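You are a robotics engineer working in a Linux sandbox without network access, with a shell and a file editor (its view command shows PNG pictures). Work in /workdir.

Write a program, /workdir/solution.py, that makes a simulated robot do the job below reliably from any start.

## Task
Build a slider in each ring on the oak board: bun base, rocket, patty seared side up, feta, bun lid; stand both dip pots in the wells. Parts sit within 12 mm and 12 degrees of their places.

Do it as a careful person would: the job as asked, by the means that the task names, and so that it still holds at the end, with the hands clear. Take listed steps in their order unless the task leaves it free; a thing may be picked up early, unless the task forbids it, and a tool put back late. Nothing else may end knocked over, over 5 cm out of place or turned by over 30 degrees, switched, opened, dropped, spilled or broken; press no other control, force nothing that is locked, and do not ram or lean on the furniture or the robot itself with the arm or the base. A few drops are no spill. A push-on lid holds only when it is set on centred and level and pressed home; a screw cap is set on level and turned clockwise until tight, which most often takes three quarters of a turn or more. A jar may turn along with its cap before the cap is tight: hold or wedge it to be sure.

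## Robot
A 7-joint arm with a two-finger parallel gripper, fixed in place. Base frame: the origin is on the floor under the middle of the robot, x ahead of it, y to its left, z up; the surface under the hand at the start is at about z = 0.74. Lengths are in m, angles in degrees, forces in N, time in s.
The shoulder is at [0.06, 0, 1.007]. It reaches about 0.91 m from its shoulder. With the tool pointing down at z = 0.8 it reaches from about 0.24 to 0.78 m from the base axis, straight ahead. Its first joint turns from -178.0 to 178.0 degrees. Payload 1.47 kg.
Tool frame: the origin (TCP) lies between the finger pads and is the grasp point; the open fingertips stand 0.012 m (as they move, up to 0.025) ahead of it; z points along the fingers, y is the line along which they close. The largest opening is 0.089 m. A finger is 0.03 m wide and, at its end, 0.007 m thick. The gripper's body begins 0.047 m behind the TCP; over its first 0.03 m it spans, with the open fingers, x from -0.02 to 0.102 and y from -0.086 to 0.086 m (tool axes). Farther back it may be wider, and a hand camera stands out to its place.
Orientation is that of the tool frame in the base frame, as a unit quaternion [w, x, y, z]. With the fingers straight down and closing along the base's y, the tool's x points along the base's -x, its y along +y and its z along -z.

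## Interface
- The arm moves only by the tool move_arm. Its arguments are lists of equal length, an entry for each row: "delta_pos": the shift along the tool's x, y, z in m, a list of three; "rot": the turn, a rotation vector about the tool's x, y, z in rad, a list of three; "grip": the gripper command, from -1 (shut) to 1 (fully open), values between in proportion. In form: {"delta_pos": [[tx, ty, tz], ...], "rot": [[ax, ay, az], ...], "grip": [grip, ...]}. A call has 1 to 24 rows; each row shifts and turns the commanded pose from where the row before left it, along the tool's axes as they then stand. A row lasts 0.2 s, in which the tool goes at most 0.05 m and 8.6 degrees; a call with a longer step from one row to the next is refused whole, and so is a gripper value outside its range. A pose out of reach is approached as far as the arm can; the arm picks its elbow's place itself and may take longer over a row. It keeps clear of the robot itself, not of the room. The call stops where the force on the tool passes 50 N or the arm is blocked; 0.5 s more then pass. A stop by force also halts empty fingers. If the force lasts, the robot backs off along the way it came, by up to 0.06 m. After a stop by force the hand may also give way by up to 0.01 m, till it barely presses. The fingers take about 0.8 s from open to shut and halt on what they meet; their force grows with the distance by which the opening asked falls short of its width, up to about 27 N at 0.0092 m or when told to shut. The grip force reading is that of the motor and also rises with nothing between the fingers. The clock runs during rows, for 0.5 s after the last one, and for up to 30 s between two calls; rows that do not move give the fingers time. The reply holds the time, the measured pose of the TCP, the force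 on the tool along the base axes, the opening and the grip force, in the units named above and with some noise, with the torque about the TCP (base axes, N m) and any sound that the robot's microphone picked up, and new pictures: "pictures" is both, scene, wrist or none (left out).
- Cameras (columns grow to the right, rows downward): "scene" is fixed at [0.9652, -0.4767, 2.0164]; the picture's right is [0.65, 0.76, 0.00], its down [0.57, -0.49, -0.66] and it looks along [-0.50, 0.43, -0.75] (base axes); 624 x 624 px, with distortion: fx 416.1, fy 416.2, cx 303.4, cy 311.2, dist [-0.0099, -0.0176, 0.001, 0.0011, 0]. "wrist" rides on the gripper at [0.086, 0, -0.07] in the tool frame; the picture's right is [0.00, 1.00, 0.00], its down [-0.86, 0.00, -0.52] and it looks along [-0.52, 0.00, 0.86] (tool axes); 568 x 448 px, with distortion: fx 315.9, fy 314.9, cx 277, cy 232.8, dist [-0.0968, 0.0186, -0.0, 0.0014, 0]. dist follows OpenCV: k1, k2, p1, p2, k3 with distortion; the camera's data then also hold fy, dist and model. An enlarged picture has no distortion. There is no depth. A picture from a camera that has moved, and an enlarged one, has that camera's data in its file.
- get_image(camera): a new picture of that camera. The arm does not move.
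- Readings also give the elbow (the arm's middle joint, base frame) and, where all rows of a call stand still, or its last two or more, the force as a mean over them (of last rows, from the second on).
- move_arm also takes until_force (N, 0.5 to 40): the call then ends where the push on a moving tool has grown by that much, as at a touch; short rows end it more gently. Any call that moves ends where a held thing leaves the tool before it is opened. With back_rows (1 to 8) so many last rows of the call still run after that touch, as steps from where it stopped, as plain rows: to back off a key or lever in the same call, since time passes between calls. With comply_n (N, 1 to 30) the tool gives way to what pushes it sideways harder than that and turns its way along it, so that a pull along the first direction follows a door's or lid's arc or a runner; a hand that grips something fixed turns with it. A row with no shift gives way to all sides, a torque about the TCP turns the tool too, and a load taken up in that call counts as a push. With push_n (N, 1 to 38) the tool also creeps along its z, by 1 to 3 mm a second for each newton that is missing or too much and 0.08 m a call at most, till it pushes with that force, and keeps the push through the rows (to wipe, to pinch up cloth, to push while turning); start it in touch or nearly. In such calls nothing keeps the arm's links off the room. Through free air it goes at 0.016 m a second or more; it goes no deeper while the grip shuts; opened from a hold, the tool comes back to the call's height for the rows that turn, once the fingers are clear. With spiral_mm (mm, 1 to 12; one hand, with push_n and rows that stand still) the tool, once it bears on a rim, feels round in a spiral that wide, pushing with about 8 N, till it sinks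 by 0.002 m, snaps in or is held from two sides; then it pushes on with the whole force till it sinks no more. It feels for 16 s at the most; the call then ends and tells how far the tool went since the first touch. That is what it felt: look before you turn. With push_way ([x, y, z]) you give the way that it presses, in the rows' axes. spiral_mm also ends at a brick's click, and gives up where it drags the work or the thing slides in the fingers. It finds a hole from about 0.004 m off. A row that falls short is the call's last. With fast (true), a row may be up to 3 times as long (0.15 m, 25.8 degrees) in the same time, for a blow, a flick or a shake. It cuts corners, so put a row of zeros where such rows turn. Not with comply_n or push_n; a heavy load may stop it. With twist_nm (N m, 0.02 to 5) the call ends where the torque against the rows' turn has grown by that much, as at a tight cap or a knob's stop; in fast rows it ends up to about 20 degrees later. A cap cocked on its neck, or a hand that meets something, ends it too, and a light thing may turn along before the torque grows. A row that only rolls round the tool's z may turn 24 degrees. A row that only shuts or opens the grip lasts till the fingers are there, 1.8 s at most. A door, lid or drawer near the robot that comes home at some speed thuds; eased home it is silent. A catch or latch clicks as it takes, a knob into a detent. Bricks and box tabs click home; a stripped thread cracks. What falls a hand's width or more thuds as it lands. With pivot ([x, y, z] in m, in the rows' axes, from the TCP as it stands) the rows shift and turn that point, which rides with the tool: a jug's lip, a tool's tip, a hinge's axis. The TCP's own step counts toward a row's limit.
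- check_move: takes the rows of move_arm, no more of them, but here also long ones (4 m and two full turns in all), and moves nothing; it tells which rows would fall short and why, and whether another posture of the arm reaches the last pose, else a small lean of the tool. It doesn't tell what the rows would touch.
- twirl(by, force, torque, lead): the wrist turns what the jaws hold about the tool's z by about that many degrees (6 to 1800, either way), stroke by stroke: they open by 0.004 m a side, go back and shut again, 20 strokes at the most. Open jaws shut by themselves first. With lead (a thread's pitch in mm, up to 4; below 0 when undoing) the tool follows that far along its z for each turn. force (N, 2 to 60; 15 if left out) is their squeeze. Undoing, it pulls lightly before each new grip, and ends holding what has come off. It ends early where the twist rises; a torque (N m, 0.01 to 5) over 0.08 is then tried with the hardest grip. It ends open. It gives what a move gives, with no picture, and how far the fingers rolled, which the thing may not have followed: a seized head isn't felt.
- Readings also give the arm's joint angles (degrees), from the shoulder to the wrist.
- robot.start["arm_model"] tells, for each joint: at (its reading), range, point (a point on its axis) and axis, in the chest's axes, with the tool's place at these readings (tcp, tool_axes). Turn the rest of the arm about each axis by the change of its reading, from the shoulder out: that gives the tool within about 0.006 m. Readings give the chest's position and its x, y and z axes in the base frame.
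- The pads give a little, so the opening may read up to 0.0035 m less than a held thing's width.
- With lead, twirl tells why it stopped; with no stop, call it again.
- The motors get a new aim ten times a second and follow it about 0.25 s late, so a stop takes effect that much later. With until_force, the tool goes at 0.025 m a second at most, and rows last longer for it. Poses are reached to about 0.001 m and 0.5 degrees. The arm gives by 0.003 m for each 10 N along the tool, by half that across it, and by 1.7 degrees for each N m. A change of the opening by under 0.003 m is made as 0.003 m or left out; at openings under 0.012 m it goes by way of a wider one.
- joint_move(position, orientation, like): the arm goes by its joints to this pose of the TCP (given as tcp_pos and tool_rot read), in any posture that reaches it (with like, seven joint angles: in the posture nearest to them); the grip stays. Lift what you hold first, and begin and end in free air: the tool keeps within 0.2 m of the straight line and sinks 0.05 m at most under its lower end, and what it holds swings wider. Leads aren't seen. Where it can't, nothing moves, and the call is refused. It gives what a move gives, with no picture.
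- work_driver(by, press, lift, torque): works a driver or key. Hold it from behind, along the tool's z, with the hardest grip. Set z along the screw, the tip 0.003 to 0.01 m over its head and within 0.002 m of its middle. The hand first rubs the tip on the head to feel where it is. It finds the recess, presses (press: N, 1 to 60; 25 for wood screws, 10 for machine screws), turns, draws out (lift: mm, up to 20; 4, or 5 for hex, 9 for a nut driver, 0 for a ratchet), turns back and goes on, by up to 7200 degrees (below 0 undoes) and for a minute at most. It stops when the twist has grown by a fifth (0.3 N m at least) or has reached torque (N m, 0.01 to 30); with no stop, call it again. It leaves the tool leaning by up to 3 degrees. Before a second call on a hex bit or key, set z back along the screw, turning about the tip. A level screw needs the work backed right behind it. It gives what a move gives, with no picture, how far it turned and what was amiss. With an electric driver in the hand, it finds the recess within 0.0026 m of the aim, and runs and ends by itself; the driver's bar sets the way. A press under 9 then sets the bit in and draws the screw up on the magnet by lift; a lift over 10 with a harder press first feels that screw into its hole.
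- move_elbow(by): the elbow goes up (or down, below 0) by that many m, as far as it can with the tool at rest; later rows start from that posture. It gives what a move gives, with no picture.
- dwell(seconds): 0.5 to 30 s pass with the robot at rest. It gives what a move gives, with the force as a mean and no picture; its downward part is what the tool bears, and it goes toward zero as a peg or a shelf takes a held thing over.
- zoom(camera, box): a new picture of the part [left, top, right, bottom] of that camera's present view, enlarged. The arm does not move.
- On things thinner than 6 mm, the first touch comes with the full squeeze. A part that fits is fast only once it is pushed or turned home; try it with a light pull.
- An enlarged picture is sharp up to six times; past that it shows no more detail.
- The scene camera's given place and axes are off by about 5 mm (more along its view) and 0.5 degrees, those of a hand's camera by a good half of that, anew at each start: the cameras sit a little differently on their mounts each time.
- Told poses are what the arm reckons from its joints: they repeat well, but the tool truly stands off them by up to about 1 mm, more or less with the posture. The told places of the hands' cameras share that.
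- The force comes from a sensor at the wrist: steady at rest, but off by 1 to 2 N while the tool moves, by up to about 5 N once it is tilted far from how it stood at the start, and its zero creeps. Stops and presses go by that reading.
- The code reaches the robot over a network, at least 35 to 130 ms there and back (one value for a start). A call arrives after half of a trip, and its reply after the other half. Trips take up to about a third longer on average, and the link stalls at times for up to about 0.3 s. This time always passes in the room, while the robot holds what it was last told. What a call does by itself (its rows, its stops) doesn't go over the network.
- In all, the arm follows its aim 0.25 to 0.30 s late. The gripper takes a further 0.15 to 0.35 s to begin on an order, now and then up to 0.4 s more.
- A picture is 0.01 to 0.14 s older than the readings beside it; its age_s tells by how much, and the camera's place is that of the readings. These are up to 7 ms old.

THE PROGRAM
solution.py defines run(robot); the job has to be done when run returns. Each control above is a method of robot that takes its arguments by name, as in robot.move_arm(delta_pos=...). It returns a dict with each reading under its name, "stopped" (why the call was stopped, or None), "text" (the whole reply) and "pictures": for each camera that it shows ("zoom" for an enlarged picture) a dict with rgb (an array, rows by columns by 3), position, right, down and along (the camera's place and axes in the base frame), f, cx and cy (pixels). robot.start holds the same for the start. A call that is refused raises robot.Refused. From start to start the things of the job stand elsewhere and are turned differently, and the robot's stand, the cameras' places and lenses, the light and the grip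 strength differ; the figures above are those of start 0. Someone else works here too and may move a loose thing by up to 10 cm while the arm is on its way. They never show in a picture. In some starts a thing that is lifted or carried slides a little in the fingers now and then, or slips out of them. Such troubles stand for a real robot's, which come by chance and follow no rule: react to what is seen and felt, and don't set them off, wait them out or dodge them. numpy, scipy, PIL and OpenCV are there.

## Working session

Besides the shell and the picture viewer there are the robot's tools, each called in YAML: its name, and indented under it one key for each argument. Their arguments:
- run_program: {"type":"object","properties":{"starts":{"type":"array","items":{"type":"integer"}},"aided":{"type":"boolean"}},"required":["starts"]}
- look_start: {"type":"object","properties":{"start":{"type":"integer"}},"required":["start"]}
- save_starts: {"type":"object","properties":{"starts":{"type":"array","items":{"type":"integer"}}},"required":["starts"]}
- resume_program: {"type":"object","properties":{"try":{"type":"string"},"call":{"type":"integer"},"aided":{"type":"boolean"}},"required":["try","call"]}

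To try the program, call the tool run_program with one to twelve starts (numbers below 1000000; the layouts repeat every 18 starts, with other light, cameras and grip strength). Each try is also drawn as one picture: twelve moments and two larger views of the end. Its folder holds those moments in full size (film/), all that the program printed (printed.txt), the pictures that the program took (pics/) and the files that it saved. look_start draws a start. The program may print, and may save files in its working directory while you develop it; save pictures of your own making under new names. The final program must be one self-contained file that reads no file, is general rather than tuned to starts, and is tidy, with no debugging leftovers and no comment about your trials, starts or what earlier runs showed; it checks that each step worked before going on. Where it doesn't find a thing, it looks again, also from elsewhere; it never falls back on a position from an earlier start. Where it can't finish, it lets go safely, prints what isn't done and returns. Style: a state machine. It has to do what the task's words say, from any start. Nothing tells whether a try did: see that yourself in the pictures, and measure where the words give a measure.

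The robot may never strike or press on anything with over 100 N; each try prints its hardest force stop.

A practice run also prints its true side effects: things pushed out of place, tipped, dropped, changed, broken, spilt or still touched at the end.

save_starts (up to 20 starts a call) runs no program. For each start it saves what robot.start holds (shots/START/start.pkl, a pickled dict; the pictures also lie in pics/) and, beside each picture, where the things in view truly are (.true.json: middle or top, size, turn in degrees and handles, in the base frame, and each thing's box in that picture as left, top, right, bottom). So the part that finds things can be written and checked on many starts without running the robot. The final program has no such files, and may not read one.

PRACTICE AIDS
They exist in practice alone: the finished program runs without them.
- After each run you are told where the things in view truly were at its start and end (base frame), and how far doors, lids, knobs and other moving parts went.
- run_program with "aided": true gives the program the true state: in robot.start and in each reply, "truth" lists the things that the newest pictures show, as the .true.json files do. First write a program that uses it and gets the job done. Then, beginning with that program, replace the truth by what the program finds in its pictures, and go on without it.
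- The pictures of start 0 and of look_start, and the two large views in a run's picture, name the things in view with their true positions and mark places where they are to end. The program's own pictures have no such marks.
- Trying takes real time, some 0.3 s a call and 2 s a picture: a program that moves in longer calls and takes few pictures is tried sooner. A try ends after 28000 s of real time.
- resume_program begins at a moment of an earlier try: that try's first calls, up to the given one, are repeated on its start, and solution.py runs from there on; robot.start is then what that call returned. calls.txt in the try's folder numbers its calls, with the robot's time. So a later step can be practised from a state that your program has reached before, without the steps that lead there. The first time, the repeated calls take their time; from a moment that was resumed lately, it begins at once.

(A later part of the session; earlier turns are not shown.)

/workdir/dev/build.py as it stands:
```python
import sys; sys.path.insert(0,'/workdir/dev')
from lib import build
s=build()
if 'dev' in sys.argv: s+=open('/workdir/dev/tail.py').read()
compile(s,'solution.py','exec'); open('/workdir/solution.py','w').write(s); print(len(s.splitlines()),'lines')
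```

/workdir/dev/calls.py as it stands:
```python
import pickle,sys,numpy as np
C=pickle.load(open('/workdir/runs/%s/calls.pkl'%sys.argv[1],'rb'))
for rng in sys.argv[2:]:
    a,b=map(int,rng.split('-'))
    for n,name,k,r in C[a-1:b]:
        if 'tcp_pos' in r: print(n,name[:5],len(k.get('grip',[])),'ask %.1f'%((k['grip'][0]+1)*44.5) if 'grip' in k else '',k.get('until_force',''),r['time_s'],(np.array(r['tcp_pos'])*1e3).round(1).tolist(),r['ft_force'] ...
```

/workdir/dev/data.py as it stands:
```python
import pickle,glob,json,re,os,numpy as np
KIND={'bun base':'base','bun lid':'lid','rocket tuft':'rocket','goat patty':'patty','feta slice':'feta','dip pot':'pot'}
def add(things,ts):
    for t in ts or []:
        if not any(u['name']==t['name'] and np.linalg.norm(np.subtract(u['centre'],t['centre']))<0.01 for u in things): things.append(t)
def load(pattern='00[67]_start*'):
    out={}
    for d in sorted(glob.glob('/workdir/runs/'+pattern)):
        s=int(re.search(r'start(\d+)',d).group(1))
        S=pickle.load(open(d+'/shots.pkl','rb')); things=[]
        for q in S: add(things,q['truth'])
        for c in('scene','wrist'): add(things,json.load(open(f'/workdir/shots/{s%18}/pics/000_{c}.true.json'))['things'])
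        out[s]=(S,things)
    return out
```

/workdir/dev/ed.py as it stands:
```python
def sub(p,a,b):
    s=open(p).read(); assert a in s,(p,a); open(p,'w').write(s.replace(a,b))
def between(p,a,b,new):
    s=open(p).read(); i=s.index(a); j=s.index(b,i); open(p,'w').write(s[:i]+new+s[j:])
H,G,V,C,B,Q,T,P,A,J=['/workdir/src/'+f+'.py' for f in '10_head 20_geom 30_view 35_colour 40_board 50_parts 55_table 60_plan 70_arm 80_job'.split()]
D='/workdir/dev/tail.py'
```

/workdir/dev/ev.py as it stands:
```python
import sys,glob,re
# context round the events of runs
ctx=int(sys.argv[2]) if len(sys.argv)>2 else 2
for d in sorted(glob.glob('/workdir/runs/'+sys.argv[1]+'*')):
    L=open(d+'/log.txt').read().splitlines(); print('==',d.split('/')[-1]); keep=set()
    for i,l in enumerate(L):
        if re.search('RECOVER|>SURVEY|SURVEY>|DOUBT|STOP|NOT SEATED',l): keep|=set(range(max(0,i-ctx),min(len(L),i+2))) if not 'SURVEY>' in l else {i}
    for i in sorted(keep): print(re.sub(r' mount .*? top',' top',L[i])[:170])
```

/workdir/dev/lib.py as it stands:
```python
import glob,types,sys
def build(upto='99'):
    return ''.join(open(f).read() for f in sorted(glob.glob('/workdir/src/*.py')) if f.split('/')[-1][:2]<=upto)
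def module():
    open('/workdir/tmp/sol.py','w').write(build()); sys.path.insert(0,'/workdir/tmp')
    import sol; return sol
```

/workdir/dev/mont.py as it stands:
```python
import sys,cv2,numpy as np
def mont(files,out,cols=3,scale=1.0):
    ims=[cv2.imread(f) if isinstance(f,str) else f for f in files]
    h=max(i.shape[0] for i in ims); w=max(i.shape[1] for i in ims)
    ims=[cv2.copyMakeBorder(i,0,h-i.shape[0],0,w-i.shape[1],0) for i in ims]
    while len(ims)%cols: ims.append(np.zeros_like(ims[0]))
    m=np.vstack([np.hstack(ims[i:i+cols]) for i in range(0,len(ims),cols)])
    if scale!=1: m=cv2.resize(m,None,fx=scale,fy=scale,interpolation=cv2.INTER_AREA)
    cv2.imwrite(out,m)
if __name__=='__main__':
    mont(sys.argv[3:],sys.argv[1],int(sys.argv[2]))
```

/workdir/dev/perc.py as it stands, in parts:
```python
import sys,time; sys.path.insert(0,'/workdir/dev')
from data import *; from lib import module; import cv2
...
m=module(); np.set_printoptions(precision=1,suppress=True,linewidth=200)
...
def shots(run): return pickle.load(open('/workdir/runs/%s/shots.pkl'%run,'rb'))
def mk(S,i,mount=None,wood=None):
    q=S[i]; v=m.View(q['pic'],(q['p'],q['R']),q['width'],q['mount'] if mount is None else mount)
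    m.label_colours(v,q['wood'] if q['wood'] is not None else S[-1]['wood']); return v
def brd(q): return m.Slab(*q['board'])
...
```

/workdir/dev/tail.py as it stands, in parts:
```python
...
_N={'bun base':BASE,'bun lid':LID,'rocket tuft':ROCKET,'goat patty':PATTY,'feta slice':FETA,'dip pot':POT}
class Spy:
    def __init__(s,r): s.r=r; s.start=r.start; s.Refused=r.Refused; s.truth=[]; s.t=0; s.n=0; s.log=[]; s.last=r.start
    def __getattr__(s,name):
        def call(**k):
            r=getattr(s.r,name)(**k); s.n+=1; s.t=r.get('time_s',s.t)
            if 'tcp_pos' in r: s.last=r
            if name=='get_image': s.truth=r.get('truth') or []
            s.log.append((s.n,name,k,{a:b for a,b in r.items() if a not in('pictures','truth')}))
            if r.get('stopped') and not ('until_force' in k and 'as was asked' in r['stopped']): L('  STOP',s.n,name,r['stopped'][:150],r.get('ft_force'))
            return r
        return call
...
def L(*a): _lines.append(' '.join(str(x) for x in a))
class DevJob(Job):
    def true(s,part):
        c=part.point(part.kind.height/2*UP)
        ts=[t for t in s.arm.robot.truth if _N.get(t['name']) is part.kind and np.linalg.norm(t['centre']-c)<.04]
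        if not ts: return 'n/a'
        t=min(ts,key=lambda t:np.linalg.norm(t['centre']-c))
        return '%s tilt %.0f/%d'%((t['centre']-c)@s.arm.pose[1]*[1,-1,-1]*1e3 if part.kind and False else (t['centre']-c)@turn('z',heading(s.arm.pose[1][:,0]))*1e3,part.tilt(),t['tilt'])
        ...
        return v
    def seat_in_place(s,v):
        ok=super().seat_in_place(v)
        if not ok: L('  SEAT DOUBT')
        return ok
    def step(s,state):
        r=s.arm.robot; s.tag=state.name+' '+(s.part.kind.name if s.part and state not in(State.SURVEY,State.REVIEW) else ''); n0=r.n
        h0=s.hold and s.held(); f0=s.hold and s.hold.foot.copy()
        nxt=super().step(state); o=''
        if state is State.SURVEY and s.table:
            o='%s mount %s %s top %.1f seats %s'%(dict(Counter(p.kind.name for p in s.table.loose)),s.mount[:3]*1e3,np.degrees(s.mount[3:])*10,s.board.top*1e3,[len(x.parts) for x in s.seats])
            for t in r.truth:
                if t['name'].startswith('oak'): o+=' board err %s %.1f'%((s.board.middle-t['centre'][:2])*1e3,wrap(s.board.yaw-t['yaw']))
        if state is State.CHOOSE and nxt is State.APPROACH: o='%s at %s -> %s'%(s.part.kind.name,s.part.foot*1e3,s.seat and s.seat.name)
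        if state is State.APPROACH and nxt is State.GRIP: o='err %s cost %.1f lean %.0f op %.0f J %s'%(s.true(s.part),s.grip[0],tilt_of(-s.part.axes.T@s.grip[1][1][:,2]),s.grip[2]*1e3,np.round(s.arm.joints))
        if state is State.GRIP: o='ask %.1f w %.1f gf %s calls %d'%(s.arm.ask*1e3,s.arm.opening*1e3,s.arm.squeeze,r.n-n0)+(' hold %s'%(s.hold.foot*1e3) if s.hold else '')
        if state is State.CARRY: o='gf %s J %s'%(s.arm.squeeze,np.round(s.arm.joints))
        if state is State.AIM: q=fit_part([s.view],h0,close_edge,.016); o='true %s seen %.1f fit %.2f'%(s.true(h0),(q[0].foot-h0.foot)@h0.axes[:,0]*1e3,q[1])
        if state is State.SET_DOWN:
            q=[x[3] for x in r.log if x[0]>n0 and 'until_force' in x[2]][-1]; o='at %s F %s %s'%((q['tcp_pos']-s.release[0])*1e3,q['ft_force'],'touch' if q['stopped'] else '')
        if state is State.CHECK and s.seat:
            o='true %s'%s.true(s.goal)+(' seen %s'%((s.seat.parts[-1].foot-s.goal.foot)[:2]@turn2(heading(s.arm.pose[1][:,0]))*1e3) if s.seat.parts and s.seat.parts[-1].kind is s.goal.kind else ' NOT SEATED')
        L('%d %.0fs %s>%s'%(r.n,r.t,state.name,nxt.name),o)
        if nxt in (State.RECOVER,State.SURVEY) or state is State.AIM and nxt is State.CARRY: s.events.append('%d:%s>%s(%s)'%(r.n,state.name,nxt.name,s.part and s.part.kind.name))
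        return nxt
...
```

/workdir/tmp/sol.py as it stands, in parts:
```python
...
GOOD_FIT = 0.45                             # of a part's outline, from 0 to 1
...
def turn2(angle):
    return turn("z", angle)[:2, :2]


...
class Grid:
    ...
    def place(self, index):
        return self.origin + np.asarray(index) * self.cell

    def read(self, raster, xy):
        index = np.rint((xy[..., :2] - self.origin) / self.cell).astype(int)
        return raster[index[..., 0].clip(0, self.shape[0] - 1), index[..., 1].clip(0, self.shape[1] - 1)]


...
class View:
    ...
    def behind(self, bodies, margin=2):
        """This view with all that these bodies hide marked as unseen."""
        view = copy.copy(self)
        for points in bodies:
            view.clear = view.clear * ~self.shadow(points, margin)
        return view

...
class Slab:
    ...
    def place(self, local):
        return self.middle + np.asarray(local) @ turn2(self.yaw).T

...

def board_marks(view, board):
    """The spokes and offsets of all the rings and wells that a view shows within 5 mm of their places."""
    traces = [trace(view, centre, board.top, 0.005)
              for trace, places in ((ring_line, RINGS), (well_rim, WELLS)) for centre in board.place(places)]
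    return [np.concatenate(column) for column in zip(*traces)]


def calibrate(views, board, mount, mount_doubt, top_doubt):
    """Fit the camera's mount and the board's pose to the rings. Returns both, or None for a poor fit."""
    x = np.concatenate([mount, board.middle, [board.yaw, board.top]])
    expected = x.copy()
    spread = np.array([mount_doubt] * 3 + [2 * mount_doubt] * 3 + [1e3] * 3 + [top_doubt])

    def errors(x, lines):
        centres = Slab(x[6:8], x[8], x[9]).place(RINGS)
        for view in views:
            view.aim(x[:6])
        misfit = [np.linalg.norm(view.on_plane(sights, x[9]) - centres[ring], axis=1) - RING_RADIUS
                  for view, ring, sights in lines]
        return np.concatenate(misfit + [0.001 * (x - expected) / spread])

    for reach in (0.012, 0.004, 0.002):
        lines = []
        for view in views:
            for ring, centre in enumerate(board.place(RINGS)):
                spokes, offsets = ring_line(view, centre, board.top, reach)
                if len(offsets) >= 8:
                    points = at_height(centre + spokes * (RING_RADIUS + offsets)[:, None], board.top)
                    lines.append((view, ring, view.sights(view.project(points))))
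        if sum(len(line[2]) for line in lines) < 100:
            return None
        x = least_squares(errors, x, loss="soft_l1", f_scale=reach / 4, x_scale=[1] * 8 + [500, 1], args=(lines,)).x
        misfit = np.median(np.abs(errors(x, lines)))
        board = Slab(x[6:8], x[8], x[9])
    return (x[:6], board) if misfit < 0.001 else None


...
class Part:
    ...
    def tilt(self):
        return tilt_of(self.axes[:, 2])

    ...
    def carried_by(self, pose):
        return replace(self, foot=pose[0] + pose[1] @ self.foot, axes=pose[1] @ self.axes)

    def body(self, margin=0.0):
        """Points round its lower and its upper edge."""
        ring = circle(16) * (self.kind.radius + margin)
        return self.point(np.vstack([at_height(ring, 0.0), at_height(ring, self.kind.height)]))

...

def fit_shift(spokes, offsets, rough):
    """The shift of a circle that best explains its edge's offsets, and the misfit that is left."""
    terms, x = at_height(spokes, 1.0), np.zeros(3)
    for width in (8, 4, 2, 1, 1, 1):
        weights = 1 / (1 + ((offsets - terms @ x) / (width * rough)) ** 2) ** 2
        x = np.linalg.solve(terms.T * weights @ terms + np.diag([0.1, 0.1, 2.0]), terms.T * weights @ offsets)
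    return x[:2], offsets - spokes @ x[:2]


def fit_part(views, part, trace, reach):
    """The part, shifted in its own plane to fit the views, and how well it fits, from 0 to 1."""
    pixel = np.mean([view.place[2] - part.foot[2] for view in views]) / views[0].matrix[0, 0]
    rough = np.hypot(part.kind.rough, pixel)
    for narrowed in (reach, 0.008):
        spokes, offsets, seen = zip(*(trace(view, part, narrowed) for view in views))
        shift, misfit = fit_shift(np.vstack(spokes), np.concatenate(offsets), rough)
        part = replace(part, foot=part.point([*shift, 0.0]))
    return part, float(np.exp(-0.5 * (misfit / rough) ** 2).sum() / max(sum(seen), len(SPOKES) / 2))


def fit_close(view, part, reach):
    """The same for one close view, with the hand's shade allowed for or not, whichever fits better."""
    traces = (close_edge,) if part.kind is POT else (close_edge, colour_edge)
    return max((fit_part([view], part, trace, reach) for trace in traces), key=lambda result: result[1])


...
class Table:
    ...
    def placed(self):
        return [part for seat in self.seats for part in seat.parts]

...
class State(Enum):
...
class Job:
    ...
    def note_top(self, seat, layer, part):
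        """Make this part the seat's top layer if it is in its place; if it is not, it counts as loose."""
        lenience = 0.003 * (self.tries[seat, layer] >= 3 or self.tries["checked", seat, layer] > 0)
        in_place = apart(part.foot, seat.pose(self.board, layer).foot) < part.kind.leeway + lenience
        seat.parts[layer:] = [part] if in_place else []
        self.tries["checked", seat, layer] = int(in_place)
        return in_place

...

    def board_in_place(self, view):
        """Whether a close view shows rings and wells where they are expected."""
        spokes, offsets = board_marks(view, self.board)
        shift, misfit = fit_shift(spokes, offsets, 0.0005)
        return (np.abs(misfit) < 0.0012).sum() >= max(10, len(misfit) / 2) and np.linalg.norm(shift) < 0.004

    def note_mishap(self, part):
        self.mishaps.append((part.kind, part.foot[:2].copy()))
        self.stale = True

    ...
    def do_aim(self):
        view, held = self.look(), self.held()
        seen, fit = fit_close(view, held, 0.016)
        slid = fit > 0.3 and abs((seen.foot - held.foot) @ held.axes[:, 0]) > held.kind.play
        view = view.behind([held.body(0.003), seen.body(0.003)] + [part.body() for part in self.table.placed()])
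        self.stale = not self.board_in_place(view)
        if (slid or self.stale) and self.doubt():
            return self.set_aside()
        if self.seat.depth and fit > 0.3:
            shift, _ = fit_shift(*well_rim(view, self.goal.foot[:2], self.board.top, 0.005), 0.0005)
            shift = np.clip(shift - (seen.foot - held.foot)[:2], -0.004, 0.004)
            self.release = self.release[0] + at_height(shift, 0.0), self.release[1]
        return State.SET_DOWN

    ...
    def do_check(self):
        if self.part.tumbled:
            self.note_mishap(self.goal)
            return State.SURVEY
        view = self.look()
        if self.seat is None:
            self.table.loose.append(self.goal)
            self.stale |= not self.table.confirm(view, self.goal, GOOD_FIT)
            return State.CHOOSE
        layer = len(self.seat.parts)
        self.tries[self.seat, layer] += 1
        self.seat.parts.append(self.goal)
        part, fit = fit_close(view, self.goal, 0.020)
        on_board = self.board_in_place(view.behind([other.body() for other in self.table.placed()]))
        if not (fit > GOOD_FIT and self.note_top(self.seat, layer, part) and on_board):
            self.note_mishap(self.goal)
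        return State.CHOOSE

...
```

```bash
cd /workdir; cat > tmp/t5.py <<'EOF'
import sys; sys.path.insert(0,'/workdir/dev')
from perc import *
from collections import defaultdict
KN={k.name:k for k in m.LAYERS+(m.POT,)}
R=defaultdict(list); rng=np.random.default_rng(0)
def stat(v,B,reach):
    tr=[t(v,c,B.top,reach) for t,pl in((m.ring_line,m.RINGS),(m.well_rim,m.WELLS)) for c in B.place(pl)]
    sp,of=[np.concatenate(c) for c in zip(*tr)]
    sh,mf=m.fit_shift(sp,of,.0005); return (np.abs(mf)<.001).sum(),len(mf),np.linalg.norm(sh)*1e3
for run in sys.argv[1:]:
    S=shots(run)
    for i,q in enumerate(S):
        tag=q['tag'].split()[0]
        if tag not in('AIM','CHECK') or q.get('seat') is None: continue
        v=mk(S,i); B=brd(q); k=KN[q['goal'][0]]
        if tag=='AIM': v=v.behind([m.Part(k,q['hold'][1],q['hold'][2]).carried_by((q['p'],q['R'])).body(.003)])
        for reach in (.003,.004):
            a=stat(v,B,reach); R[tag,reach].append((*a,a[0]/max(a[1],1)))
            for _ in range(3):
                d=m.turn2(rng.uniform(0,360))@[rng.uniform(.012,.08),0]; a=stat(v,m.replace(B,middle=B.middle+d),reach); R['moved',reach].append((*a,a[0]/max(a[1],1)))
np.set_printoptions(precision=2)
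for k,v in R.items(): print(k,len(v),*np.percentile(v,[0,5,20,50,80,95],axis=0).T); v=np.array(v); print('   ok',[(n,s,((v[:,0]>=n)&(v[:,3]>=s)).mean().round(2)) for n in (8,12,16) for s in(.5,.6)])
EOF
python3 tmp/t5.py 010_start37 010_start40 010_start41 010_start42 010_start43 | sed 's/np.float64//g'
```

```text
('AIM', 0.003) 92 [ 26.    56.75  66.2   95.   115.2  139.9 ] [ 29.    68.55  77.2  107.   127.6  155.45] [0.03 0.1  0.4  0.6  0.94 1.2 ] [0.63 0.78 0.84 0.89 0.94 0.97]
   ok [(8, 0.5, (1.0)), (8, 0.6, (1.0)), (12, 0.5, (1.0)), (12, 0.6, (1.0)), (16, 0.5, (1.0)), (16, 0.6, (1.0))]
('moved', 0.003) 519 [ 0.  3.  7. 12. 19. 26.] [ 0.  5. 15. 30. 46. 61.] [0.   0.22 0.48 0.89 1.44 1.95] [0.   0.28 0.34 0.42 0.52 0.67]
   ok [(8, 0.5, (0.18)), (8, 0.6, (0.05)), (12, 0.5, (0.12)), (12, 0.6, (0.03)), (16, 0.5, (0.07)), (16, 0.6, (0.01))]
('AIM', 0.004) 92 [ 23.    51.55  64.2   91.5  109.8  138.45] [ 28.   68.   76.  106.5 129.4 154. ] [0.02 0.13 0.39 0.61 0.98 1.2 ] [0.59 0.73 0.79 0.85 0.92 0.96]
   ok [(8, 0.5, (1.0)), (8, 0.6, (0.99)), (12, 0.5, (1.0)), (12, 0.6, (0.99)), (16, 0.5, (1.0)), (16, 0.6, (0.99))]
('moved', 0.004) 519 [ 0.  3.  7. 12. 19. 23.] [ 0.  7. 20. 38. 57. 73.] [0.   0.27 0.6  1.1  1.63 2.2 ] [0.   0.2  0.26 0.33 0.4  0.54]
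   ok [(8, 0.5, (0.03)), (8, 0.6, (0.01)), (12, 0.5, (0.02)), (12, 0.6, (0.0)), (16, 0.5, (0.02)), (16, 0.6, (0.0))]
('CHECK', 0.003) 81 [ 74.  91. 113. 142. 160. 170.] [ 93. 109. 136. 163. 181. 188.] [0.07 0.2  0.42 0.65 0.9  1.25] [0.62 0.73 0.82 0.87 0.92 0.95]
   ok [(8, 0.5, (1.0)), (8, 0.6, (1.0)), (12, 0.5, (1.0)), (12, 0.6, (1.0)), (16, 0.5, (1.0)), (16, 0.6, (1.0))]
('CHECK', 0.004) 81 [ 72.  88. 107. 139. 156. 167.] [ 97. 110. 140. 165. 183. 192.] [0.07 0.19 0.43 0.66 0.92 1.26] [0.54 0.68 0.78 0.83 0.9  0.93]
   ok [(8, 0.5, (1.0)), (8, 0.6, (0.99)), (12, 0.5, (1.0)), (12, 0.6, (0.99)), (16, 0.5, (1.0)), (16, 0.6, (0.99))]
```

```bash
cd /workdir; cat > tmp/edit5.py <<'EOF'
import sys; sys.path.insert(0,'/workdir/dev')
from ed import *
between(B,'def board_marks','def calibrate','''def board_in_place(view, board):
    """Whether a close view shows the rings and the wells where they are expected."""
    traces = [trace(view, centre, board.top, 0.004)
              for trace, places in ((ring_line, RINGS), (well_rim, WELLS)) for centre in board.place(places)]
    _, misfit = fit_shift(*(np.concatenate(column) for column in zip(*traces)), 0.0005)
    return (np.abs(misfit) < 0.001).sum() >= max(12, len(misfit) / 2)


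''')
s=open(Q).read(); i=s.index('def fit_shift'); j=s.index('def fit_part'); fs=s[i:j]; open(Q,'w').write(s[:i]+s[j:])
sub(B,'def board_in_place',fs+'def board_in_place')
between(J,'    def board_in_place','    def note_mishap','')
sub(J,''' + [part.body() for part in self.table.placed()])
        self.stale = not self.board_in_place(view)''',''')
        self.stale = not board_in_place(view, self.board)''')
sub(J,'''        on_board = self.board_in_place(view.behind([other.body() for other in self.table.placed()]))
        if not (fit > GOOD_FIT and self.note_top(self.seat, layer, part) and on_board):''','''        if not (board_in_place(view, self.board) and fit > GOOD_FIT and self.note_top(self.seat, layer, part)):''')
between(D,'    def seat_in_place','    def step','')
sub(D,"q=fit_part([s.view],h0,close_edge,.016); o='true %s seen %.1f fit %.2f'%(s.true(h0),(q[0].foot-h0.foot)@h0.axes[:,0]*1e3,q[1])","q=fit_close(s.view,h0,.016); o='true %s seen %.1f fit %.2f'%(s.true(h0),(q[0].foot-h0.foot)@h0.axes[:,0]*1e3,q[1])+(' BOARD DOUBT' if s.stale else '')")
sub(D,"            for t in r.truth:\n","""            o+=''.join(' TUMBLED %s %s tilt %.0f'%(p.kind.name,p.centre()*1e3,p.tilt()) for p in s.table.loose if p.tumbled)
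            odd={(t['name'],tuple(t['centre']),t['tilt']) for q in s.shots if q['n']>n0 for t in q['truth'] if t['name'] in _N and t['tilt']>24}; o+=' TRULY %s'%odd if odd else ''
            for t in r.truth:
""")
sub(D,"            r=getattr(s.r,name)(**k);","""            slip=name=='move_arm' and s.arm_slip and len(k['grip'])>8 and 'until_force' not in k
            if slip:
                n=len(k['grip']); c=int(s.rng.integers(4,n+1)) if s.rng.random()<LATE else int(s.rng.integers(max(4,n-5),n+1)); g=k['grip'][0]; s.arm_slip=False
                k=dict(delta_pos=k['delta_pos'][:c],rot=k['rot'][:c],grip=[g]*(c-4)+[g+.014/.0445]*4); L('  INJECT row',c,'of',n)
            r=getattr(s.r,name)(**k)
            if slip: r=dict(s.r.move_arm(delta_pos=[[0,0,0]],rot=[[0,0,0]],grip=[g])); r['stopped']='injected slip'; s.n+=1; s.log.append((s.n,name,k,{}))
           """)
sub(D,"s.last=r.start\n","s.last=r.start; s.arm_slip=False; s.rng=np.random.default_rng(int(np.asarray(r.start['pictures']['wrist']['rgb']).sum())%100000)\n")
sub(D,"        nxt=super().step(state); o=''","        r.arm_slip=state is State.CARRY and bool(s.seat) and r.rng.random()<INJECT.get(s.part.kind.name,0)\n        nxt=super().step(state); o=''; r.arm_slip=False")
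sub(D,"class Spy:","INJECT={}; LATE=1\nclass Spy:")
EOF
python3 tmp/edit5.py; python3 dev/build.py dev; sed -n 8,22p dev/tail.py | cut -c1-200
```

```text
1617 lines
class Spy:
    def __init__(s,r): s.r=r; s.start=r.start; s.Refused=r.Refused; s.truth=[]; s.t=0; s.n=0; s.log=[]; s.last=r.start; s.arm_slip=False; s.rng=np.random.default_rng(int(np.asarray(r.start['pictures']
    def __getattr__(s,name):
        def call(**k):
            slip=name=='move_arm' and s.arm_slip and len(k['grip'])>8 and 'until_force' not in k
            if slip:
                n=len(k['grip']); c=int(s.rng.integers(4,n+1)) if s.rng.random()<LATE else int(s.rng.integers(max(4,n-5),n+1)); g=k['grip'][0]; s.arm_slip=False
                k=dict(delta_pos=k['delta_pos'][:c],rot=k['rot'][:c],grip=[g]*(c-4)+[g+.014/.0445]*4); L('  INJECT row',c,'of',n)
            r=getattr(s.r,name)(**k)
            if slip: r=dict(s.r.move_arm(delta_pos=[[0,0,0]],rot=[[0,0,0]],grip=[g])); r['stopped']='injected slip'; s.n+=1; s.log.append((s.n,name,k,{}))
            s.n+=1; s.t=r.get('time_s',s.t)
            if 'tcp_pos' in r: s.last=r
            if name=='get_image': s.truth=r.get('truth') or []
            s.log.append((s.n,name,k,{a:b for a,b in r.items() if a not in('pictures','truth')}))
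            if r.get('stopped') and not ('until_force' in k and 'as was asked' in r['stopped']): L('  STOP',s.n,name,r['stopped'][:150],r.get('ft_force'))
```

run_program:
  starts: [37,40,43]
  aided: true

```text
start 37: the program ran to its end; ended at 755 s after 393 calls; force stops 0; side effects: none; picture: runs/017_start37/film.png
truly, at the start (base frame, m): oak tasting board middle [0.456, 0.154, 0.749], turned 170.0 degrees; bun base middle [0.249, 0.405, 0.756], turned 0.0 degrees; bun base middle [0.214, 0.489, 0.753], turned -27.0 degrees; bun base middle [0.44, 0.434, 0.756], turned -176.0 degrees; rocket tuft middle [0.395, -0.099, 0.753], turned -95.0 degrees; rocket tuft middle [0.488, -0.123, 0.753], turned -176.0 degrees; goat patty middle [0.316, -0.21, 0.757], turned 150.0 degrees; goat patty middle [0.45, -0.195, 0.757], turned 80.0 degrees; goat patty middle [0.63, -0.146, 0.749], turned -34.0 degrees; feta slice middle [0.488, -0.297, 0.753], turned -56.0 degrees; bun lid middle [0.3, 0.56, 0.751], turned -99.0 degrees; bun lid middle [0.354, 0.347, 0.759], turned -143.0 degrees; bun lid middle [0.44, 0.347, 0.759], turned -96.0 degrees; dip pot middle [0.618, 0.456, 0.758], turned 38.0 degrees; dip pot middle [0.587, 0.359, 0.758], turned 144.0 degrees; filling board middle [0.402, -0.21, 0.744], turned -90.0 degrees
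truly, at the end (base frame, m): oak tasting board middle [0.456, 0.154, 0.749], turned 170.0 degrees; bun base middle [0.45, 0.118, 0.766], turned -29.0 degrees; bun base middle [0.356, 0.135, 0.766], turned -123.0 degrees; bun base middle [0.544, 0.102, 0.766], turned 166.0 degrees; rocket tuft middle [0.449, 0.117, 0.779], turned 132.0 degrees; rocket tuft middle [0.541, 0.102, 0.779], turned -85.0 degrees; rocket tuft middle [0.357, 0.135, 0.779], turned -177.0 degrees; goat patty middle [0.543, 0.101, 0.793], turned -177.0 degrees; goat patty middle [0.448, 0.119, 0.793], turned 101.0 degrees; goat patty middle [0.357, 0.135, 0.793], turned -12.0 degrees; bun lid middle [0.358, 0.136, 0.823], turned -120.0 degrees; bun lid middle [0.451, 0.12, 0.823], turned -158.0 degrees; bun lid middle [0.546, 0.103, 0.823], turned -106.0 degrees; dip pot middle [0.511, 0.191, 0.767], turned 74.0 degrees; dip pot middle [0.418, 0.208, 0.767], turned 180.0 degrees
All three sliders and both pots are in place.
t 754 calls 393 ['36:CARRY>RECOVER(bun base)', '39:RECOVER>SURVEY(bun base)', '97:APPROACH>SURVEY(bun base)', '334:CARRY>RECOVER(dip pot)', '337:RECOVER>SURVEY(dip pot)']

start 40: the program ran to its end; ended at 664 s after 343 calls; force stops 0; side effects: slider base broken; slider top broken; picture: runs/017_start40/film.png
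truly, at the start (base frame, m): oak tasting board middle [0.597, -0.09, 0.749], turned -90.0 degrees; bun base middle [0.507, 0.224, 0.756], turned -178.0 degrees; bun base middle [0.415, 0.35, 0.748], turned 87.0 degrees; bun base middle [0.59, 0.234, 0.756], turned -176.0 degrees; rocket tuft middle [0.497, -0.295, 0.753], turned 127.0 degrees; rocket tuft middle [0.388, -0.3, 0.745], turned 118.0 degrees; rocket tuft middle [0.759, -0.349, 0.745], turned 25.0 degrees; goat patty middle [0.392, -0.398, 0.749], turned -160.0 degrees; goat patty middle [0.541, -0.378, 0.757], turned 116.0 degrees; goat patty middle [0.67, -0.314, 0.757], turned -41.0 degrees; feta slice middle [0.427, -0.475, 0.753], turned -24.0 degrees; feta slice middle [0.552, -0.497, 0.753], turned -103.0 degrees; feta slice middle [0.638, -0.497, 0.753], turned -56.0 degrees; bun lid middle [0.369, 0.151, 0.757], turned -39.0 degrees; bun lid middle [0.504, 0.147, 0.759], turned -143.0 degrees; bun lid middle [0.59, 0.347, 0.751], turned 103.0 degrees
truly, at the end (base frame, m): oak tasting board middle [0.597, -0.09, 0.749], turned -90.0 degrees; bun base middle [0.63, -0.091, 0.766], turned 146.0 degrees; bun base middle [0.632, 0.004, 0.766], turned 65.0 degrees; bun base middle [0.631, -0.185, 0.766], turned 164.0 degrees; rocket tuft middle [0.631, 0.004, 0.779], turned 144.0 degrees; rocket tuft middle [0.632, -0.09, 0.779], turned 112.0 degrees; rocket tuft middle [0.633, -0.186, 0.779], turned -7.0 degrees; goat patty middle [0.632, -0.185, 0.793], turned -169.0 degrees; goat patty middle [0.631, -0.09, 0.793], turned 126.0 degrees; goat patty middle [0.633, 0.004, 0.793], turned -34.0 degrees; feta slice middle [0.632, -0.186, 0.807], turned -9.0 degrees; feta slice middle [0.632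, -0.091, 0.807], turned -86.0 degrees; feta slice middle [0.632, 0.005, 0.807], turned -55.0 degrees; bun lid middle [0.63, -0.088, 0.823], turned 97.0 degrees; bun lid middle [0.632, -0.186, 0.823], turned -163.0 degrees; bun lid middle [0.633, 0.004, 0.823], turned 92.0 degrees
All three sliders and both pots are in place.
t 664 calls 343 ['75:GRIP>RECOVER(bun base)', '76:RECOVER>SURVEY(bun base)']

start 43: the program ran to its end; ended at 738 s after 366 calls; force stops 0; side effects: none; picture: runs/017_start43/film.png
truly, at the start (base frame, m): oak tasting board middle [0.559, -0.111, 0.749], turned -16.0 degrees; bun base middle [0.372, 0.219, 0.756], turned 4.0 degrees; bun base middle [0.358, 0.363, 0.748], turned 47.0 degrees; bun base middle [0.526, 0.258, 0.756], turned 74.0 degrees; rocket tuft middle [0.351, -0.298, 0.749], turned -179.0 degrees; rocket tuft middle [0.435, -0.326, 0.753], turned -176.0 degrees; rocket tuft middle [0.608, -0.399, 0.753], turned 50.0 degrees; goat patty middle [0.357, -0.374, 0.754], turned 62.0 degrees; goat patty middle [0.455, -0.421, 0.757], turned 80.0 degrees; goat patty middle [0.77, -0.33, 0.749], turned 170.0 degrees; feta slice middle [0.38, -0.467, 0.753], turned 75.0 degrees; feta slice middle [0.502, -0.497, 0.753], turned -103.0 degrees; feta slice middle [0.647, -0.499, 0.75], turned 179.0 degrees; bun lid middle [0.368, 0.147, 0.759], turned 170.0 degrees; bun lid middle [0.454, 0.147, 0.759], turned -143.0 degrees; bun lid middle [0.54, 0.147, 0.759], turned -96.0 degrees
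truly, at the end (base frame, m): oak tasting board middle [0.559, -0.111, 0.749], turned -16.0 degrees; bun base middle [0.567, -0.076, 0.766], turned -33.0 degrees; bun base middle [0.476, -0.048, 0.766], turned 4.0 degrees; bun base middle [0.66, -0.1, 0.766], turned 56.0 degrees; rocket tuft middle [0.567, -0.074, 0.779], turned -163.0 degrees; rocket tuft middle [0.659, -0.1, 0.779], turned -164.0 degrees; rocket tuft middle [0.478, -0.05, 0.779], turned 58.0 degrees; goat patty middle [0.569, -0.076, 0.793], turned 54.0 degrees; goat patty middle [0.659, -0.101, 0.793], turned 98.0 degrees; goat patty middle [0.478, -0.051, 0.793], turned 118.0 degrees; bun lid middle [0.478, -0.049, 0.823], turned 157.0 degrees; bun lid middle [0.569, -0.076, 0.823], turned -153.0 degrees; bun lid middle [0.66, -0.101, 0.823], turned -102.0 degrees; dip pot middle [0.5, -0.142, 0.767], turned -108.0 degrees; dip pot middle [0.592, -0.169, 0.767], turned -82.0 degrees; bun board middle [0.497, 0.19, 0.744], turned -90.0 degrees
All three sliders and both pots are in place.
t 738 calls 366 ['120:CARRY>RECOVER(patty)', '123:RECOVER>SURVEY(patty)', '269:GRIP>RECOVER(bun lid)', '272:RECOVER>SURVEY(bun lid)']
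```

```bash
cd /workdir; grep -E "GRIP>|STOP" runs/017_start40/log.txt | cut -c1-120; python3 dev/calls.py 017_start40 62-76; python3 - <<'EOF'
import pickle
C=pickle.load(open('/workdir/runs/017_start40/calls.pkl','rb'))
print([(n,r['width'],r['gripper_force']) for n,name,k,r in C if r.get('gripper_force',0)>4.5])
EOF
cat runs/017_start40/printed.txt | tail -5
```

```text
35 77s GRIP>CARRY ask 45.0 w 46.1 gf 3.2 calls 5 hold [-0.5  0.  26.3]
48 104s GRIP>CARRY ask 45.0 w 46.1 gf 2.7 calls 5 hold [-0.2  0.  27.2]
  STOP 51 move_arm stopped in row 17: the held thing left the tool; the commanded pose is now the measured one [-0.1, 0.
75 147s GRIP>RECOVER ask 47.2 w 46.8 gf 0.0 calls 19
  STOP 113 move_arm stopped in row 1: the held thing left the tool; the commanded pose is now the measured one [0.3, -0.
114 210s GRIP>CARRY ask 45.0 w 45.6 gf 1.0 calls 5 hold [-0.4  0.  25.1]
  STOP 126 move_arm stopped in row 1: the held thing left the tool; the commanded pose is now the measured one [0.3, -0.
127 237s GRIP>CARRY ask 45.5 w 46.1 gf 1.9 calls 5 hold [ 0.1 -0.  24.6]
149 274s GRIP>CARRY ask 45.5 w 46.3 gf 1.3 calls 13 hold [-0.2 -0.  25.3]
162 299s GRIP>CARRY ask 45.5 w 47.2 gf 4.2 calls 5 hold [-9.6  0.  27.6]
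175 323s GRIP>CARRY ask 44.0 w 44.8 gf 2.7 calls 5 hold [-0.7  0.  26.4]
188 350s GRIP>CARRY ask 44.0 w 45.2 gf 3.0 calls 5 hold [ 1.   0.  26.3]
203 378s GRIP>CARRY ask 44.7 w 43.3 gf 2.3 calls 7 hold [-0.5  0.  26.1]
220 409s GRIP>CARRY ask 41.4 w 42.4 gf 2.4 calls 9 hold [-8.7  0.  28.8]
238 444s GRIP>CARRY ask 42.8 w 44.0 gf 1.0 calls 7 hold [ 0.6  0.  25.5]
252 471s GRIP>CARRY ask 42.1 w 43.5 gf 6.0 calls 5 hold [ 0.3  0.  26.1]
  STOP 264 move_arm stopped in row 1: the held thing left the tool; the commanded pose is now the measured one [0.6, -0.
265 498s GRIP>CARRY ask 45.0 w 45.2 gf 1.4 calls 5 hold [ 0.1 -0.  25.9]
280 536s GRIP>CARRY ask 45.0 w 46.3 gf 2.7 calls 5 hold [-2.7  0.  30.4]
295 570s GRIP>CARRY ask 45.0 w 46.1 gf 3.0 calls 5 hold [ 0.  0. 26.]
308 598s GRIP>CARRY ask 45.0 w 48.4 gf 10.2 calls 5 hold [-8.3 -0.  46.5]
325 631s GRIP>CARRY ask 45.0 w 49.6 gf 15.3 calls 5 hold [ 0.1  0.  42.1]
62 dwell 0   131.6 [414.2, 350.3, 765.6] [0.3, 0.2, 0.1] w 0.0448 0.0  
63 move_ 1 ask 49.3  133.0 [414.2, 350.3, 765.6] [0.1, 0.3, -0.1] w 0.0489 0.0  
64 move_ 1 ask 44.3  134.2 [414.2, 350.3, 765.6] [0.2, 0.3, 0.1] w 0.044 0.0  
65 dwell 0   135.2 [414.2, 350.3, 765.6] [0.4, 0.0, 0.1] w 0.044 0.0  
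66 dwell 0   136.3 [414.2, 350.3, 765.6] [0.3, 0.2, 0.1] w 0.044 0.0  
67 move_ 1 ask 48.6  137.5 [414.2, 350.3, 765.6] [0.4, 0.2, 0.2] w 0.0489 0.1  
68 move_ 1 ask 43.6  138.7 [414.2, 350.3, 765.6] [0.4, 0.1, 0.0] w 0.044 0.1  
69 dwell 0   139.8 [414.2, 350.3, 765.6] [0.4, 0.2, 0.1] w 0.044 0.1  
70 dwell 0   140.8 [414.2, 350.3, 765.6] [0.4, 0.2, 0.3] w 0.044 0.1  
71 move_ 1 ask 47.9  142.1 [414.2, 350.3, 765.6] [0.2, 0.1, 0.3] w 0.048 0.1  
72 move_ 1 ask 42.9  143.3 [414.2, 350.3, 765.6] [0.4, 0.3, 0.1] w 0.0428 0.1  
73 dwell 0   144.4 [414.2, 350.3, 765.6] [0.4, 0.3, 0.0] w 0.0428 0.0  
74 dwell 0   145.5 [414.2, 350.3, 765.6] [0.2, 0.4, 0.3] w 0.0428 0.1  
75 move_ 1 ask 47.2  146.7 [414.2, 350.3, 765.6] [0.2, 0.2, 0.2] w 0.0468 0.0  
76 move_ 1 ask 64.0  147.9 [414.2, 350.3, 765.6] [0.4, 0.3, 0.0] w 0.064 0.2  
[(140, 0.0468, 9.0), (161, 0.0468, 6.0), (200, 0.0424, 17.8), (235, 0.0435, 10.6), (251, 0.0435, 5.8), (252, 0.0435, 6.0), (253, 0.0435, 5.8), (255, 0.0435, 5.6), (307, 0.0484, 10.4), (308, 0.0484, 10.2), (309, 0.0484, 10.6), (310, 0.0484, 10.6), (312, 0.0484, 10.2), (313, 0.0484, 10.8), (314, 0.0484, 10.6), (315, 0.0484, 10.3), (324, 0.0496, 15.7), (325, 0.0496, 15.3), (326, 0.0496, 15.4), (328, 0.0496, 16.0), (329, 0.0496, 15.4)]
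All three sliders and both pots are in place.
t 664 calls 343 ['75:GRIP>RECOVER(bun base)', '76:RECOVER>SURVEY(bun base)']
```

```bash
cd /workdir; python3 dev/ev.py 017_start37 1; python3 dev/ev.py 017_start43 1; python3 dev/calls.py 017_start43 260-272 
```

```text
== 017_start37
28 58s SURVEY>CHOOSE {'patty': 3, 'bun base': 3, 'dip pot': 2, 'feta': 3, 'bun lid': 3, 'rocket': 3} top 758.0 seats [0, 0, 0, 0, 0] board err [ 0.1 -1.4] -0.1
35 81s GRIP>CARRY ask 45.0 w 42.0 gf 14.7 calls 5 hold [-0.1  0.  26.3]
  STOP 36 move_arm stopped in row 1: the held thing left the tool; the commanded pose is now the measured one [0.1, 0.0, -0.1]
36 82s CARRY>RECOVER gf 0.0 J [ 30.  35.  21. 102. -17.  46.  10.]
39 86s RECOVER>SURVEY 
69 126s SURVEY>CHOOSE {'dip pot': 2, 'patty': 3, 'feta': 3, 'bun base': 3, 'bun lid': 3, 'rocket': 3} top 758.0 seats [0, 0, 0, 0, 0] board err [ 0.1 -1.4] -0.1
95 189s CHOOSE>APPROACH bun base at [214.4 487.4 745.1] -> ring 3
97 195s APPROACH>SURVEY 
124 233s SURVEY>CHOOSE {'patty': 3, 'dip pot': 2, 'feta': 3, 'bun lid': 3, 'rocket': 3, 'bun base': 1} top 758.0 seats [1, 1, 0, 0, 0] board err [ 0.1 -1.4] -0.1
333 657s GRIP>CARRY ask 45.0 w 49.6 gf 11.2 calls 5 hold [-3.5 -0.  43.9]
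  STOP 334 move_arm stopped in row 5: the held thing left the tool; the commanded pose is now the measured one [-0.5, -0.2, -0.1]
334 659s CARRY>RECOVER gf 0.1 J [32. 46.  7. 81. -4. 44. -7.]
337 663s RECOVER>SURVEY 
368 702s SURVEY>CHOOSE {'dip pot': 1} top 758.0 seats [5, 5, 5, 0, 1] board err [ 0.1 -1.4] -0.1
== 017_start43
28 55s SURVEY>CHOOSE {'patty': 3, 'bun base': 3, 'feta': 3, 'dip pot': 2, 'bun lid': 3, 'rocket': 3} top 757.9 seats [0, 0, 0, 0, 0] board err [0.7 2.7] 0.4
119 252s GRIP>CARRY ask 44.0 w 44.6 gf 2.4 calls 5 hold [-5.2 -0.  31.3]
  STOP 120 move_arm stopped in row 13: the held thing left the tool; the commanded pose is now the measured one [-0.2, 0.2, 0.3]
120 257s CARRY>RECOVER gf 0.0 J [ -0.  40. -14.  95.  -0.  28.  28.]
123 260s RECOVER>SURVEY 
153 299s SURVEY>CHOOSE {'patty': 3, 'dip pot': 2, 'bun lid': 3, 'feta': 3} top 757.9 seats [2, 2, 2, 0, 0] board err [0.7 2.7] 0.4
262 535s APPROACH>GRIP err [-0.4 -1.2  0.1] tilt 0/0 cost 0.2 lean 0 op 78 J [ 10.   2.  10. 138.  -1.  41.   1.]
  STOP 266 move_arm stopped in row 1: the held thing left the tool; the commanded pose is now the measured one [-0.5, 0.1, 1.1]
  STOP 268 move_arm stopped in row 1: the held thing left the tool; the commanded pose is now the measured one [-0.4, 0.1, 0.9]
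  STOP 269 move_arm stopped in row 4: the held thing left the tool; the commanded pose is now the measured one [-0.1, 0.1, 0.3]
269 548s GRIP>RECOVER ask 45.7 w 43.9 gf 0.1 calls 7 hold [-0.5  0.  26.5]
272 552s RECOVER>SURVEY 
299 590s SURVEY>CHOOSE {'bun lid': 2, 'dip pot': 2} top 757.9 seats [4, 4, 5, 0, 0] board err [0.7 2.7] 0.4
261 move_ 14 ask 78.0  535.3 [452.1, 148.2, 842.7] [-0.3, 0.4, 0.3] w 0.0781 0.1  
263 move_ 4 ask 78.0  537.8 [453.8, 148.3, 805.3] [-0.1, 0.1, 0.6] w 0.0781 0.1  
264 move_ 8 ask 78.0 3.5 540.1 [453.4, 148.6, 773.3] [-0.3, 0.2, 0.8] w 0.0781 0.1  
265 move_ 1 ask 78.0  541.0 [454.3, 147.6, 773.6] [-0.3, 0.0, 0.8] w 0.0781 0.1  
266 move_ 1 ask 45.0  543.9 [454.2, 147.6, 773.9] [-0.5, 0.1, 1.1] w 0.0504 9.0 stopped in row 1: the held thing left the too 
267 move_ 1 ask 50.7  545.3 [454.3, 147.6, 774.1] [-0.7, 0.1, 0.6] w 0.0511 0.7  
268 move_ 1 ask 45.7  547.2 [454.5, 147.8, 774.4] [-0.4, 0.1, 0.9] w 0.0457 4.3 stopped in row 1: the held thing left the too 
269 move_ 4 ask 45.7  548.3 [454.3, 147.5, 786.5] [-0.1, 0.1, 0.3] w 0.0439 0.1 stopped in row 4: the held thing left the too 
270 dwell 0   549.5 [454.4, 147.6, 786.6] [0.0, 0.2, 0.5] w 0.0461 0.1  
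271 dwell 0   550.6 [454.3, 147.5, 786.5] [-0.1, 0.3, 0.6] w 0.0461 0.1  
272 move_ 1 ask 64.0  552.1 [454.3, 147.5, 786.5] [0.1, 0.4, 0.8] w 0.0641 0.1  
```

```bash
cd /workdir; python3 dev/calls.py 017_start40 46-54 111-117 124-128 138-150 198-204 216-221 233-239 262-268 | cut -c1-150; echo; python3 dev/calls.py 017_start37 32-37 | cut -c1-150; grep -n "ask\b\|first_ask" tmp/src_v1/10_head.py; grep -A3 "^BASE" tmp/src_v1/10_head.py
```

```text
46 move_ 1 ask 78.0  100.8 [507.9, 225.4, 773.0] [0.6, 0.5, 0.1] w 0.078 0.1  
47 move_ 1 ask 45.0  102.4 [507.9, 225.6, 774.9] [0.4, 0.4, 1.0] w 0.0461 2.7  
48 move_ 4 ask 45.0  103.8 [507.3, 225.4, 785.9] [0.1, 0.3, -0.3] w 0.0461 2.7  
49 move_ 24 ask 45.0  110.4 [631.2, -89.5, 798.6] [0.3, 0.2, 0.0] w 0.0461 2.7  
51 move_ 20 ask 45.0 2.0 114.8 [631.7, -89.7, 784.3] [-0.1, 0.5, 0.7] w 0.0461 2.4 stopped in row 17: the held thing left the to 
52 move_ 1 ask 64.0  116.0 [631.6, -89.6, 784.3] [0.4, 0.5, 0.2] w 0.064 0.0  
53 move_ 6 ask 68.0  117.8 [631.9, -89.7, 854.6] [0.1, 0.3, -0.1] w 0.068 0.0  
111 move_ 7 ask 78.0 3.5 205.6 [476.6, 367.6, 766.2] [0.3, 0.2, 0.0] w 0.0784 0.1  
112 move_ 1 ask 78.0  206.4 [477.6, 368.4, 765.3] [0.0, 0.1, -0.1] w 0.0784 0.1  
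113 move_ 1 ask 45.0  208.9 [477.7, 368.4, 764.8] [0.3, -0.1, -0.1] w 0.0461 2.4 stopped in row 1: the held thing left the too 
114 move_ 4 ask 45.0  210.3 [478.1, 368.5, 776.8] [0.6, 0.0, -0.2] w 0.0456 1.0  
115 move_ 23 ask 45.0  216.7 [631.6, 5.8, 798.1] [0.5, 0.0, -0.1] w 0.0456 1.3  
117 move_ 22 ask 45.0 2.0 221.2 [632.0, 5.9, 781.8] [0.0, 0.1, 0.1] w 0.0456 1.4 stopped in row 19: the force on the tool chan 
124 move_ 6 ask 74.0 3.5 232.7 [496.9, -297.8, 773.0] [0.2, 0.1, 0.1] w 0.0736 0.0  
125 move_ 1 ask 74.0  233.5 [496.2, -298.3, 773.0] [0.3, 0.1, 0.1] w 0.0736 0.0  
126 move_ 1 ask 45.5  235.8 [496.0, -298.4, 772.3] [0.3, -0.1, 0.0] w 0.0476 1.8 stopped in row 1: the held thing left the too 
127 move_ 4 ask 45.5  237.2 [496.1, -298.3, 784.5] [0.3, 0.1, -0.3] w 0.0461 1.9  
128 move_ 24 ask 45.5  243.8 [601.5, 5.9, 810.3] [0.6, -0.3, -0.2] w 0.0461 1.4  
138 move_ 6 ask 74.0 3.5 261.2 [387.1, -301.5, 765.2] [0.5, 0.0, 0.1] w 0.0736 0.1  
139 move_ 1 ask 74.0  262.0 [387.2, -302.2, 764.3] [0.4, -0.1, 0.1] w 0.0736 0.1  
140 move_ 1 ask 45.5  263.4 [387.2, -302.2, 764.7] [-0.1, 0.3, 1.3] w 0.0468 9.0  
141 move_ 1 ask 51.2  264.6 [387.2, -302.1, 764.8] [0.4, -0.1, 0.1] w 0.0512 0.0  
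142 move_ 1 ask 46.2  265.8 [387.2, -302.2, 765.0] [0.1, 0.1, 0.1] w 0.0468 0.8  
143 dwell 0   266.9 [387.2, -302.2, 765.0] [0.4, 0.0, 0.5] w 0.0468 1.0  
144 dwell 0   268.0 [387.2, -302.2, 765.0] [0.3, -0.1, 0.2] w 0.0468 0.5  
145 move_ 1 ask 50.5  269.2 [387.2, -302.1, 764.9] [0.3, 0.3, 0.0] w 0.0504 0.0  
146 move_ 1 ask 45.5  270.4 [387.2, -302.2, 765.1] [0.0, 0.0, 0.6] w 0.0463 1.5  
147 dwell 0   271.4 [387.2, -302.2, 765.1] [0.3, 0.1, 0.4] w 0.0463 1.2  
148 dwell 0   272.5 [387.2, -302.2, 765.1] [0.2, 0.0, 0.8] w 0.0463 1.7  
149 move_ 4 ask 45.5  273.9 [386.8, -302.3, 776.3] [0.4, -0.2, -0.4] w 0.0463 1.3  
150 move_ 22 ask 45.5  279.8 [631.2, -88.3, 811.9] [0.2, -0.1, -0.2] w 0.0463 1.3  
198 move_ 7 ask 76.0 3.5 371.8 [392.3, -396.4, 765.6] [0.3, -0.3, 0.0] w 0.076 0.1  
199 move_ 1 ask 76.0  372.6 [393.4, -397.4, 765.7] [0.4, -0.2, -0.3] w 0.076 0.1  
200 move_ 1 ask 44.0  374.0 [393.5, -397.9, 766.3] [-0.2, 1.1, 3.4] w 0.0424 17.8  
201 move_ 1 ask 49.7  375.0 [393.4, -397.6, 765.3] [0.4, -0.1, -0.2] w 0.0496 0.0  
202 move_ 1 ask 44.7  376.4 [393.5, -397.6, 765.8] [0.2, -0.1, 0.8] w 0.0435 3.0  
203 move_ 4 ask 44.7  377.8 [393.4, -397.7, 777.2] [0.4, -0.1, -0.7] w 0.0433 2.3  
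204 move_ 22 ask 44.7  383.6 [632.4, -183.4, 826.1] [0.4, -0.1, -0.5] w 0.0433 2.3  
216 dwell 0   404.4 [637.8, -495.3, 777.8] [0.7, -0.3, 0.5] w 0.0424 0.7  
217 dwell 0   405.4 [637.8, -495.2, 777.8] [0.7, -0.1, 0.4] w 0.0424 0.6  
218 move_ 1 ask 46.4  406.8 [637.8, -495.2, 777.7] [0.5, 0.1, -0.2] w 0.0463 0.0  
219 move_ 1 ask 41.4  408.0 [637.8, -495.3, 777.8] [0.7, 0.0, -0.3] w 0.0424 2.1  
220 move_ 4 ask 41.4  409.4 [637.6, -495.2, 789.2] [0.8, -0.1, -0.6] w 0.0424 2.4  
221 move_ 24 ask 41.4  415.9 [716.7, -19.6, 801.1] [0.8, 0.0, -0.4] w 0.0424 2.7  
233 move_ 6 ask 68.0 3.5 437.5 [552.2, -496.8, 772.7] [0.5, -0.1, -0.2] w 0.068 0.0  
234 move_ 1 ask 68.0  438.3 [551.2, -496.8, 772.9] [0.4, 0.4, -0.4] w 0.068 0.1  
235 move_ 1 ask 42.1  439.7 [550.7, -496.9, 773.2] [0.5, 0.0, -0.1] w 0.0435 10.6  
236 move_ 1 ask 47.8  441.0 [551.2, -496.8, 773.1] [0.5, 0.0, -0.2] w 0.048 0.0  
237 move_ 1 ask 42.8  442.2 [551.2, -496.8, 773.2] [0.4, -0.1, -0.2] w 0.044 2.0  
238 move_ 4 ask 42.8  443.6 [551.3, -497.1, 784.7] [0.5, 0.0, -0.6] w 0.044 1.0  
239 move_ 24 ask 42.8  450.0 [630.4, -90.7, 838.1] [0.3, 0.0, -0.5] w 0.044 1.4  
262 move_ 9 ask 78.0 3.5 493.1 [503.5, 146.3, 773.5] [0.5, -0.2, 0.2] w 0.078 0.0  
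263 move_ 1 ask 78.0  493.9 [503.4, 146.2, 773.5] [0.3, 0.3, -0.2] w 0.078 0.2  
264 move_ 1 ask 45.0  496.9 [503.1, 146.2, 773.6] [0.6, -0.1, -0.3] w 0.0456 2.6 stopped in row 1: the held thing left the too 
265 move_ 4 ask 45.0  498.3 [503.1, 146.3, 785.5] [0.3, 0.1, -0.5] w 0.0452 1.4  
266 move_ 24 ask 45.0  504.9 [559.7, -180.1, 847.3] [0.6, 0.3, -0.7] w 0.0452 1.5  
267 move_ 8 ask 45.0  507.1 [632.4, -184.4, 859.7] [0.7, 0.0, -0.4] w 0.0452 1.7  

32 move_ 7 ask 78.0 3.5 76.8 [441.4, 432.9, 773.5] [0.4, 0.0, 0.1] w 0.0777 0.0  
33 move_ 1 ask 78.0  77.6 [441.4, 432.8, 773.7] [0.3, 0.0, 0.1] w 0.0777 0.0  
34 move_ 1 ask 45.0  79.1 [441.5, 432.9, 774.3] [0.1, 0.1, 0.6] w 0.0464 2.8  
35 move_ 4 ask 45.0  81.1 [441.3, 432.4, 786.2] [0.4, 0.1, -0.3] w 0.042 14.7  
36 move_ 24 ask 45.0  82.5 [441.2, 432.7, 787.6] [0.1, 0.0, -0.1] w 0.0451 0.0 stopped in row 1: the held thing left the too 
37 dwell 0   83.6 [441.4, 432.7, 787.6] [0.1, -0.1, -0.3] w 0.0451 0.2  
83:    first_ask: float        # the opening that is asked for first
BASE = Kind("bun base", 0.027, 0.016, 0.024, (CRUMB, WHITE), ((0.011, 0.0268), (0.014, 0.0268)), 0.003, 0.045, 500)
ROCKET = Kind("rocket", 0.025, 0.010, 0.025, (GREEN, PAINT), ((0.001, 0.0225), (0.006, 0.0225)), 0.004, 0.0455, 1100,
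              tip_gap=0.0015, leeway=0.007)
PATTY = Kind("patty", 0.026, 0.018, 0.024, (SEARED,), ((0.013, 0.023), (0.016, 0.023)), 0.003, 0.044, 600)
```

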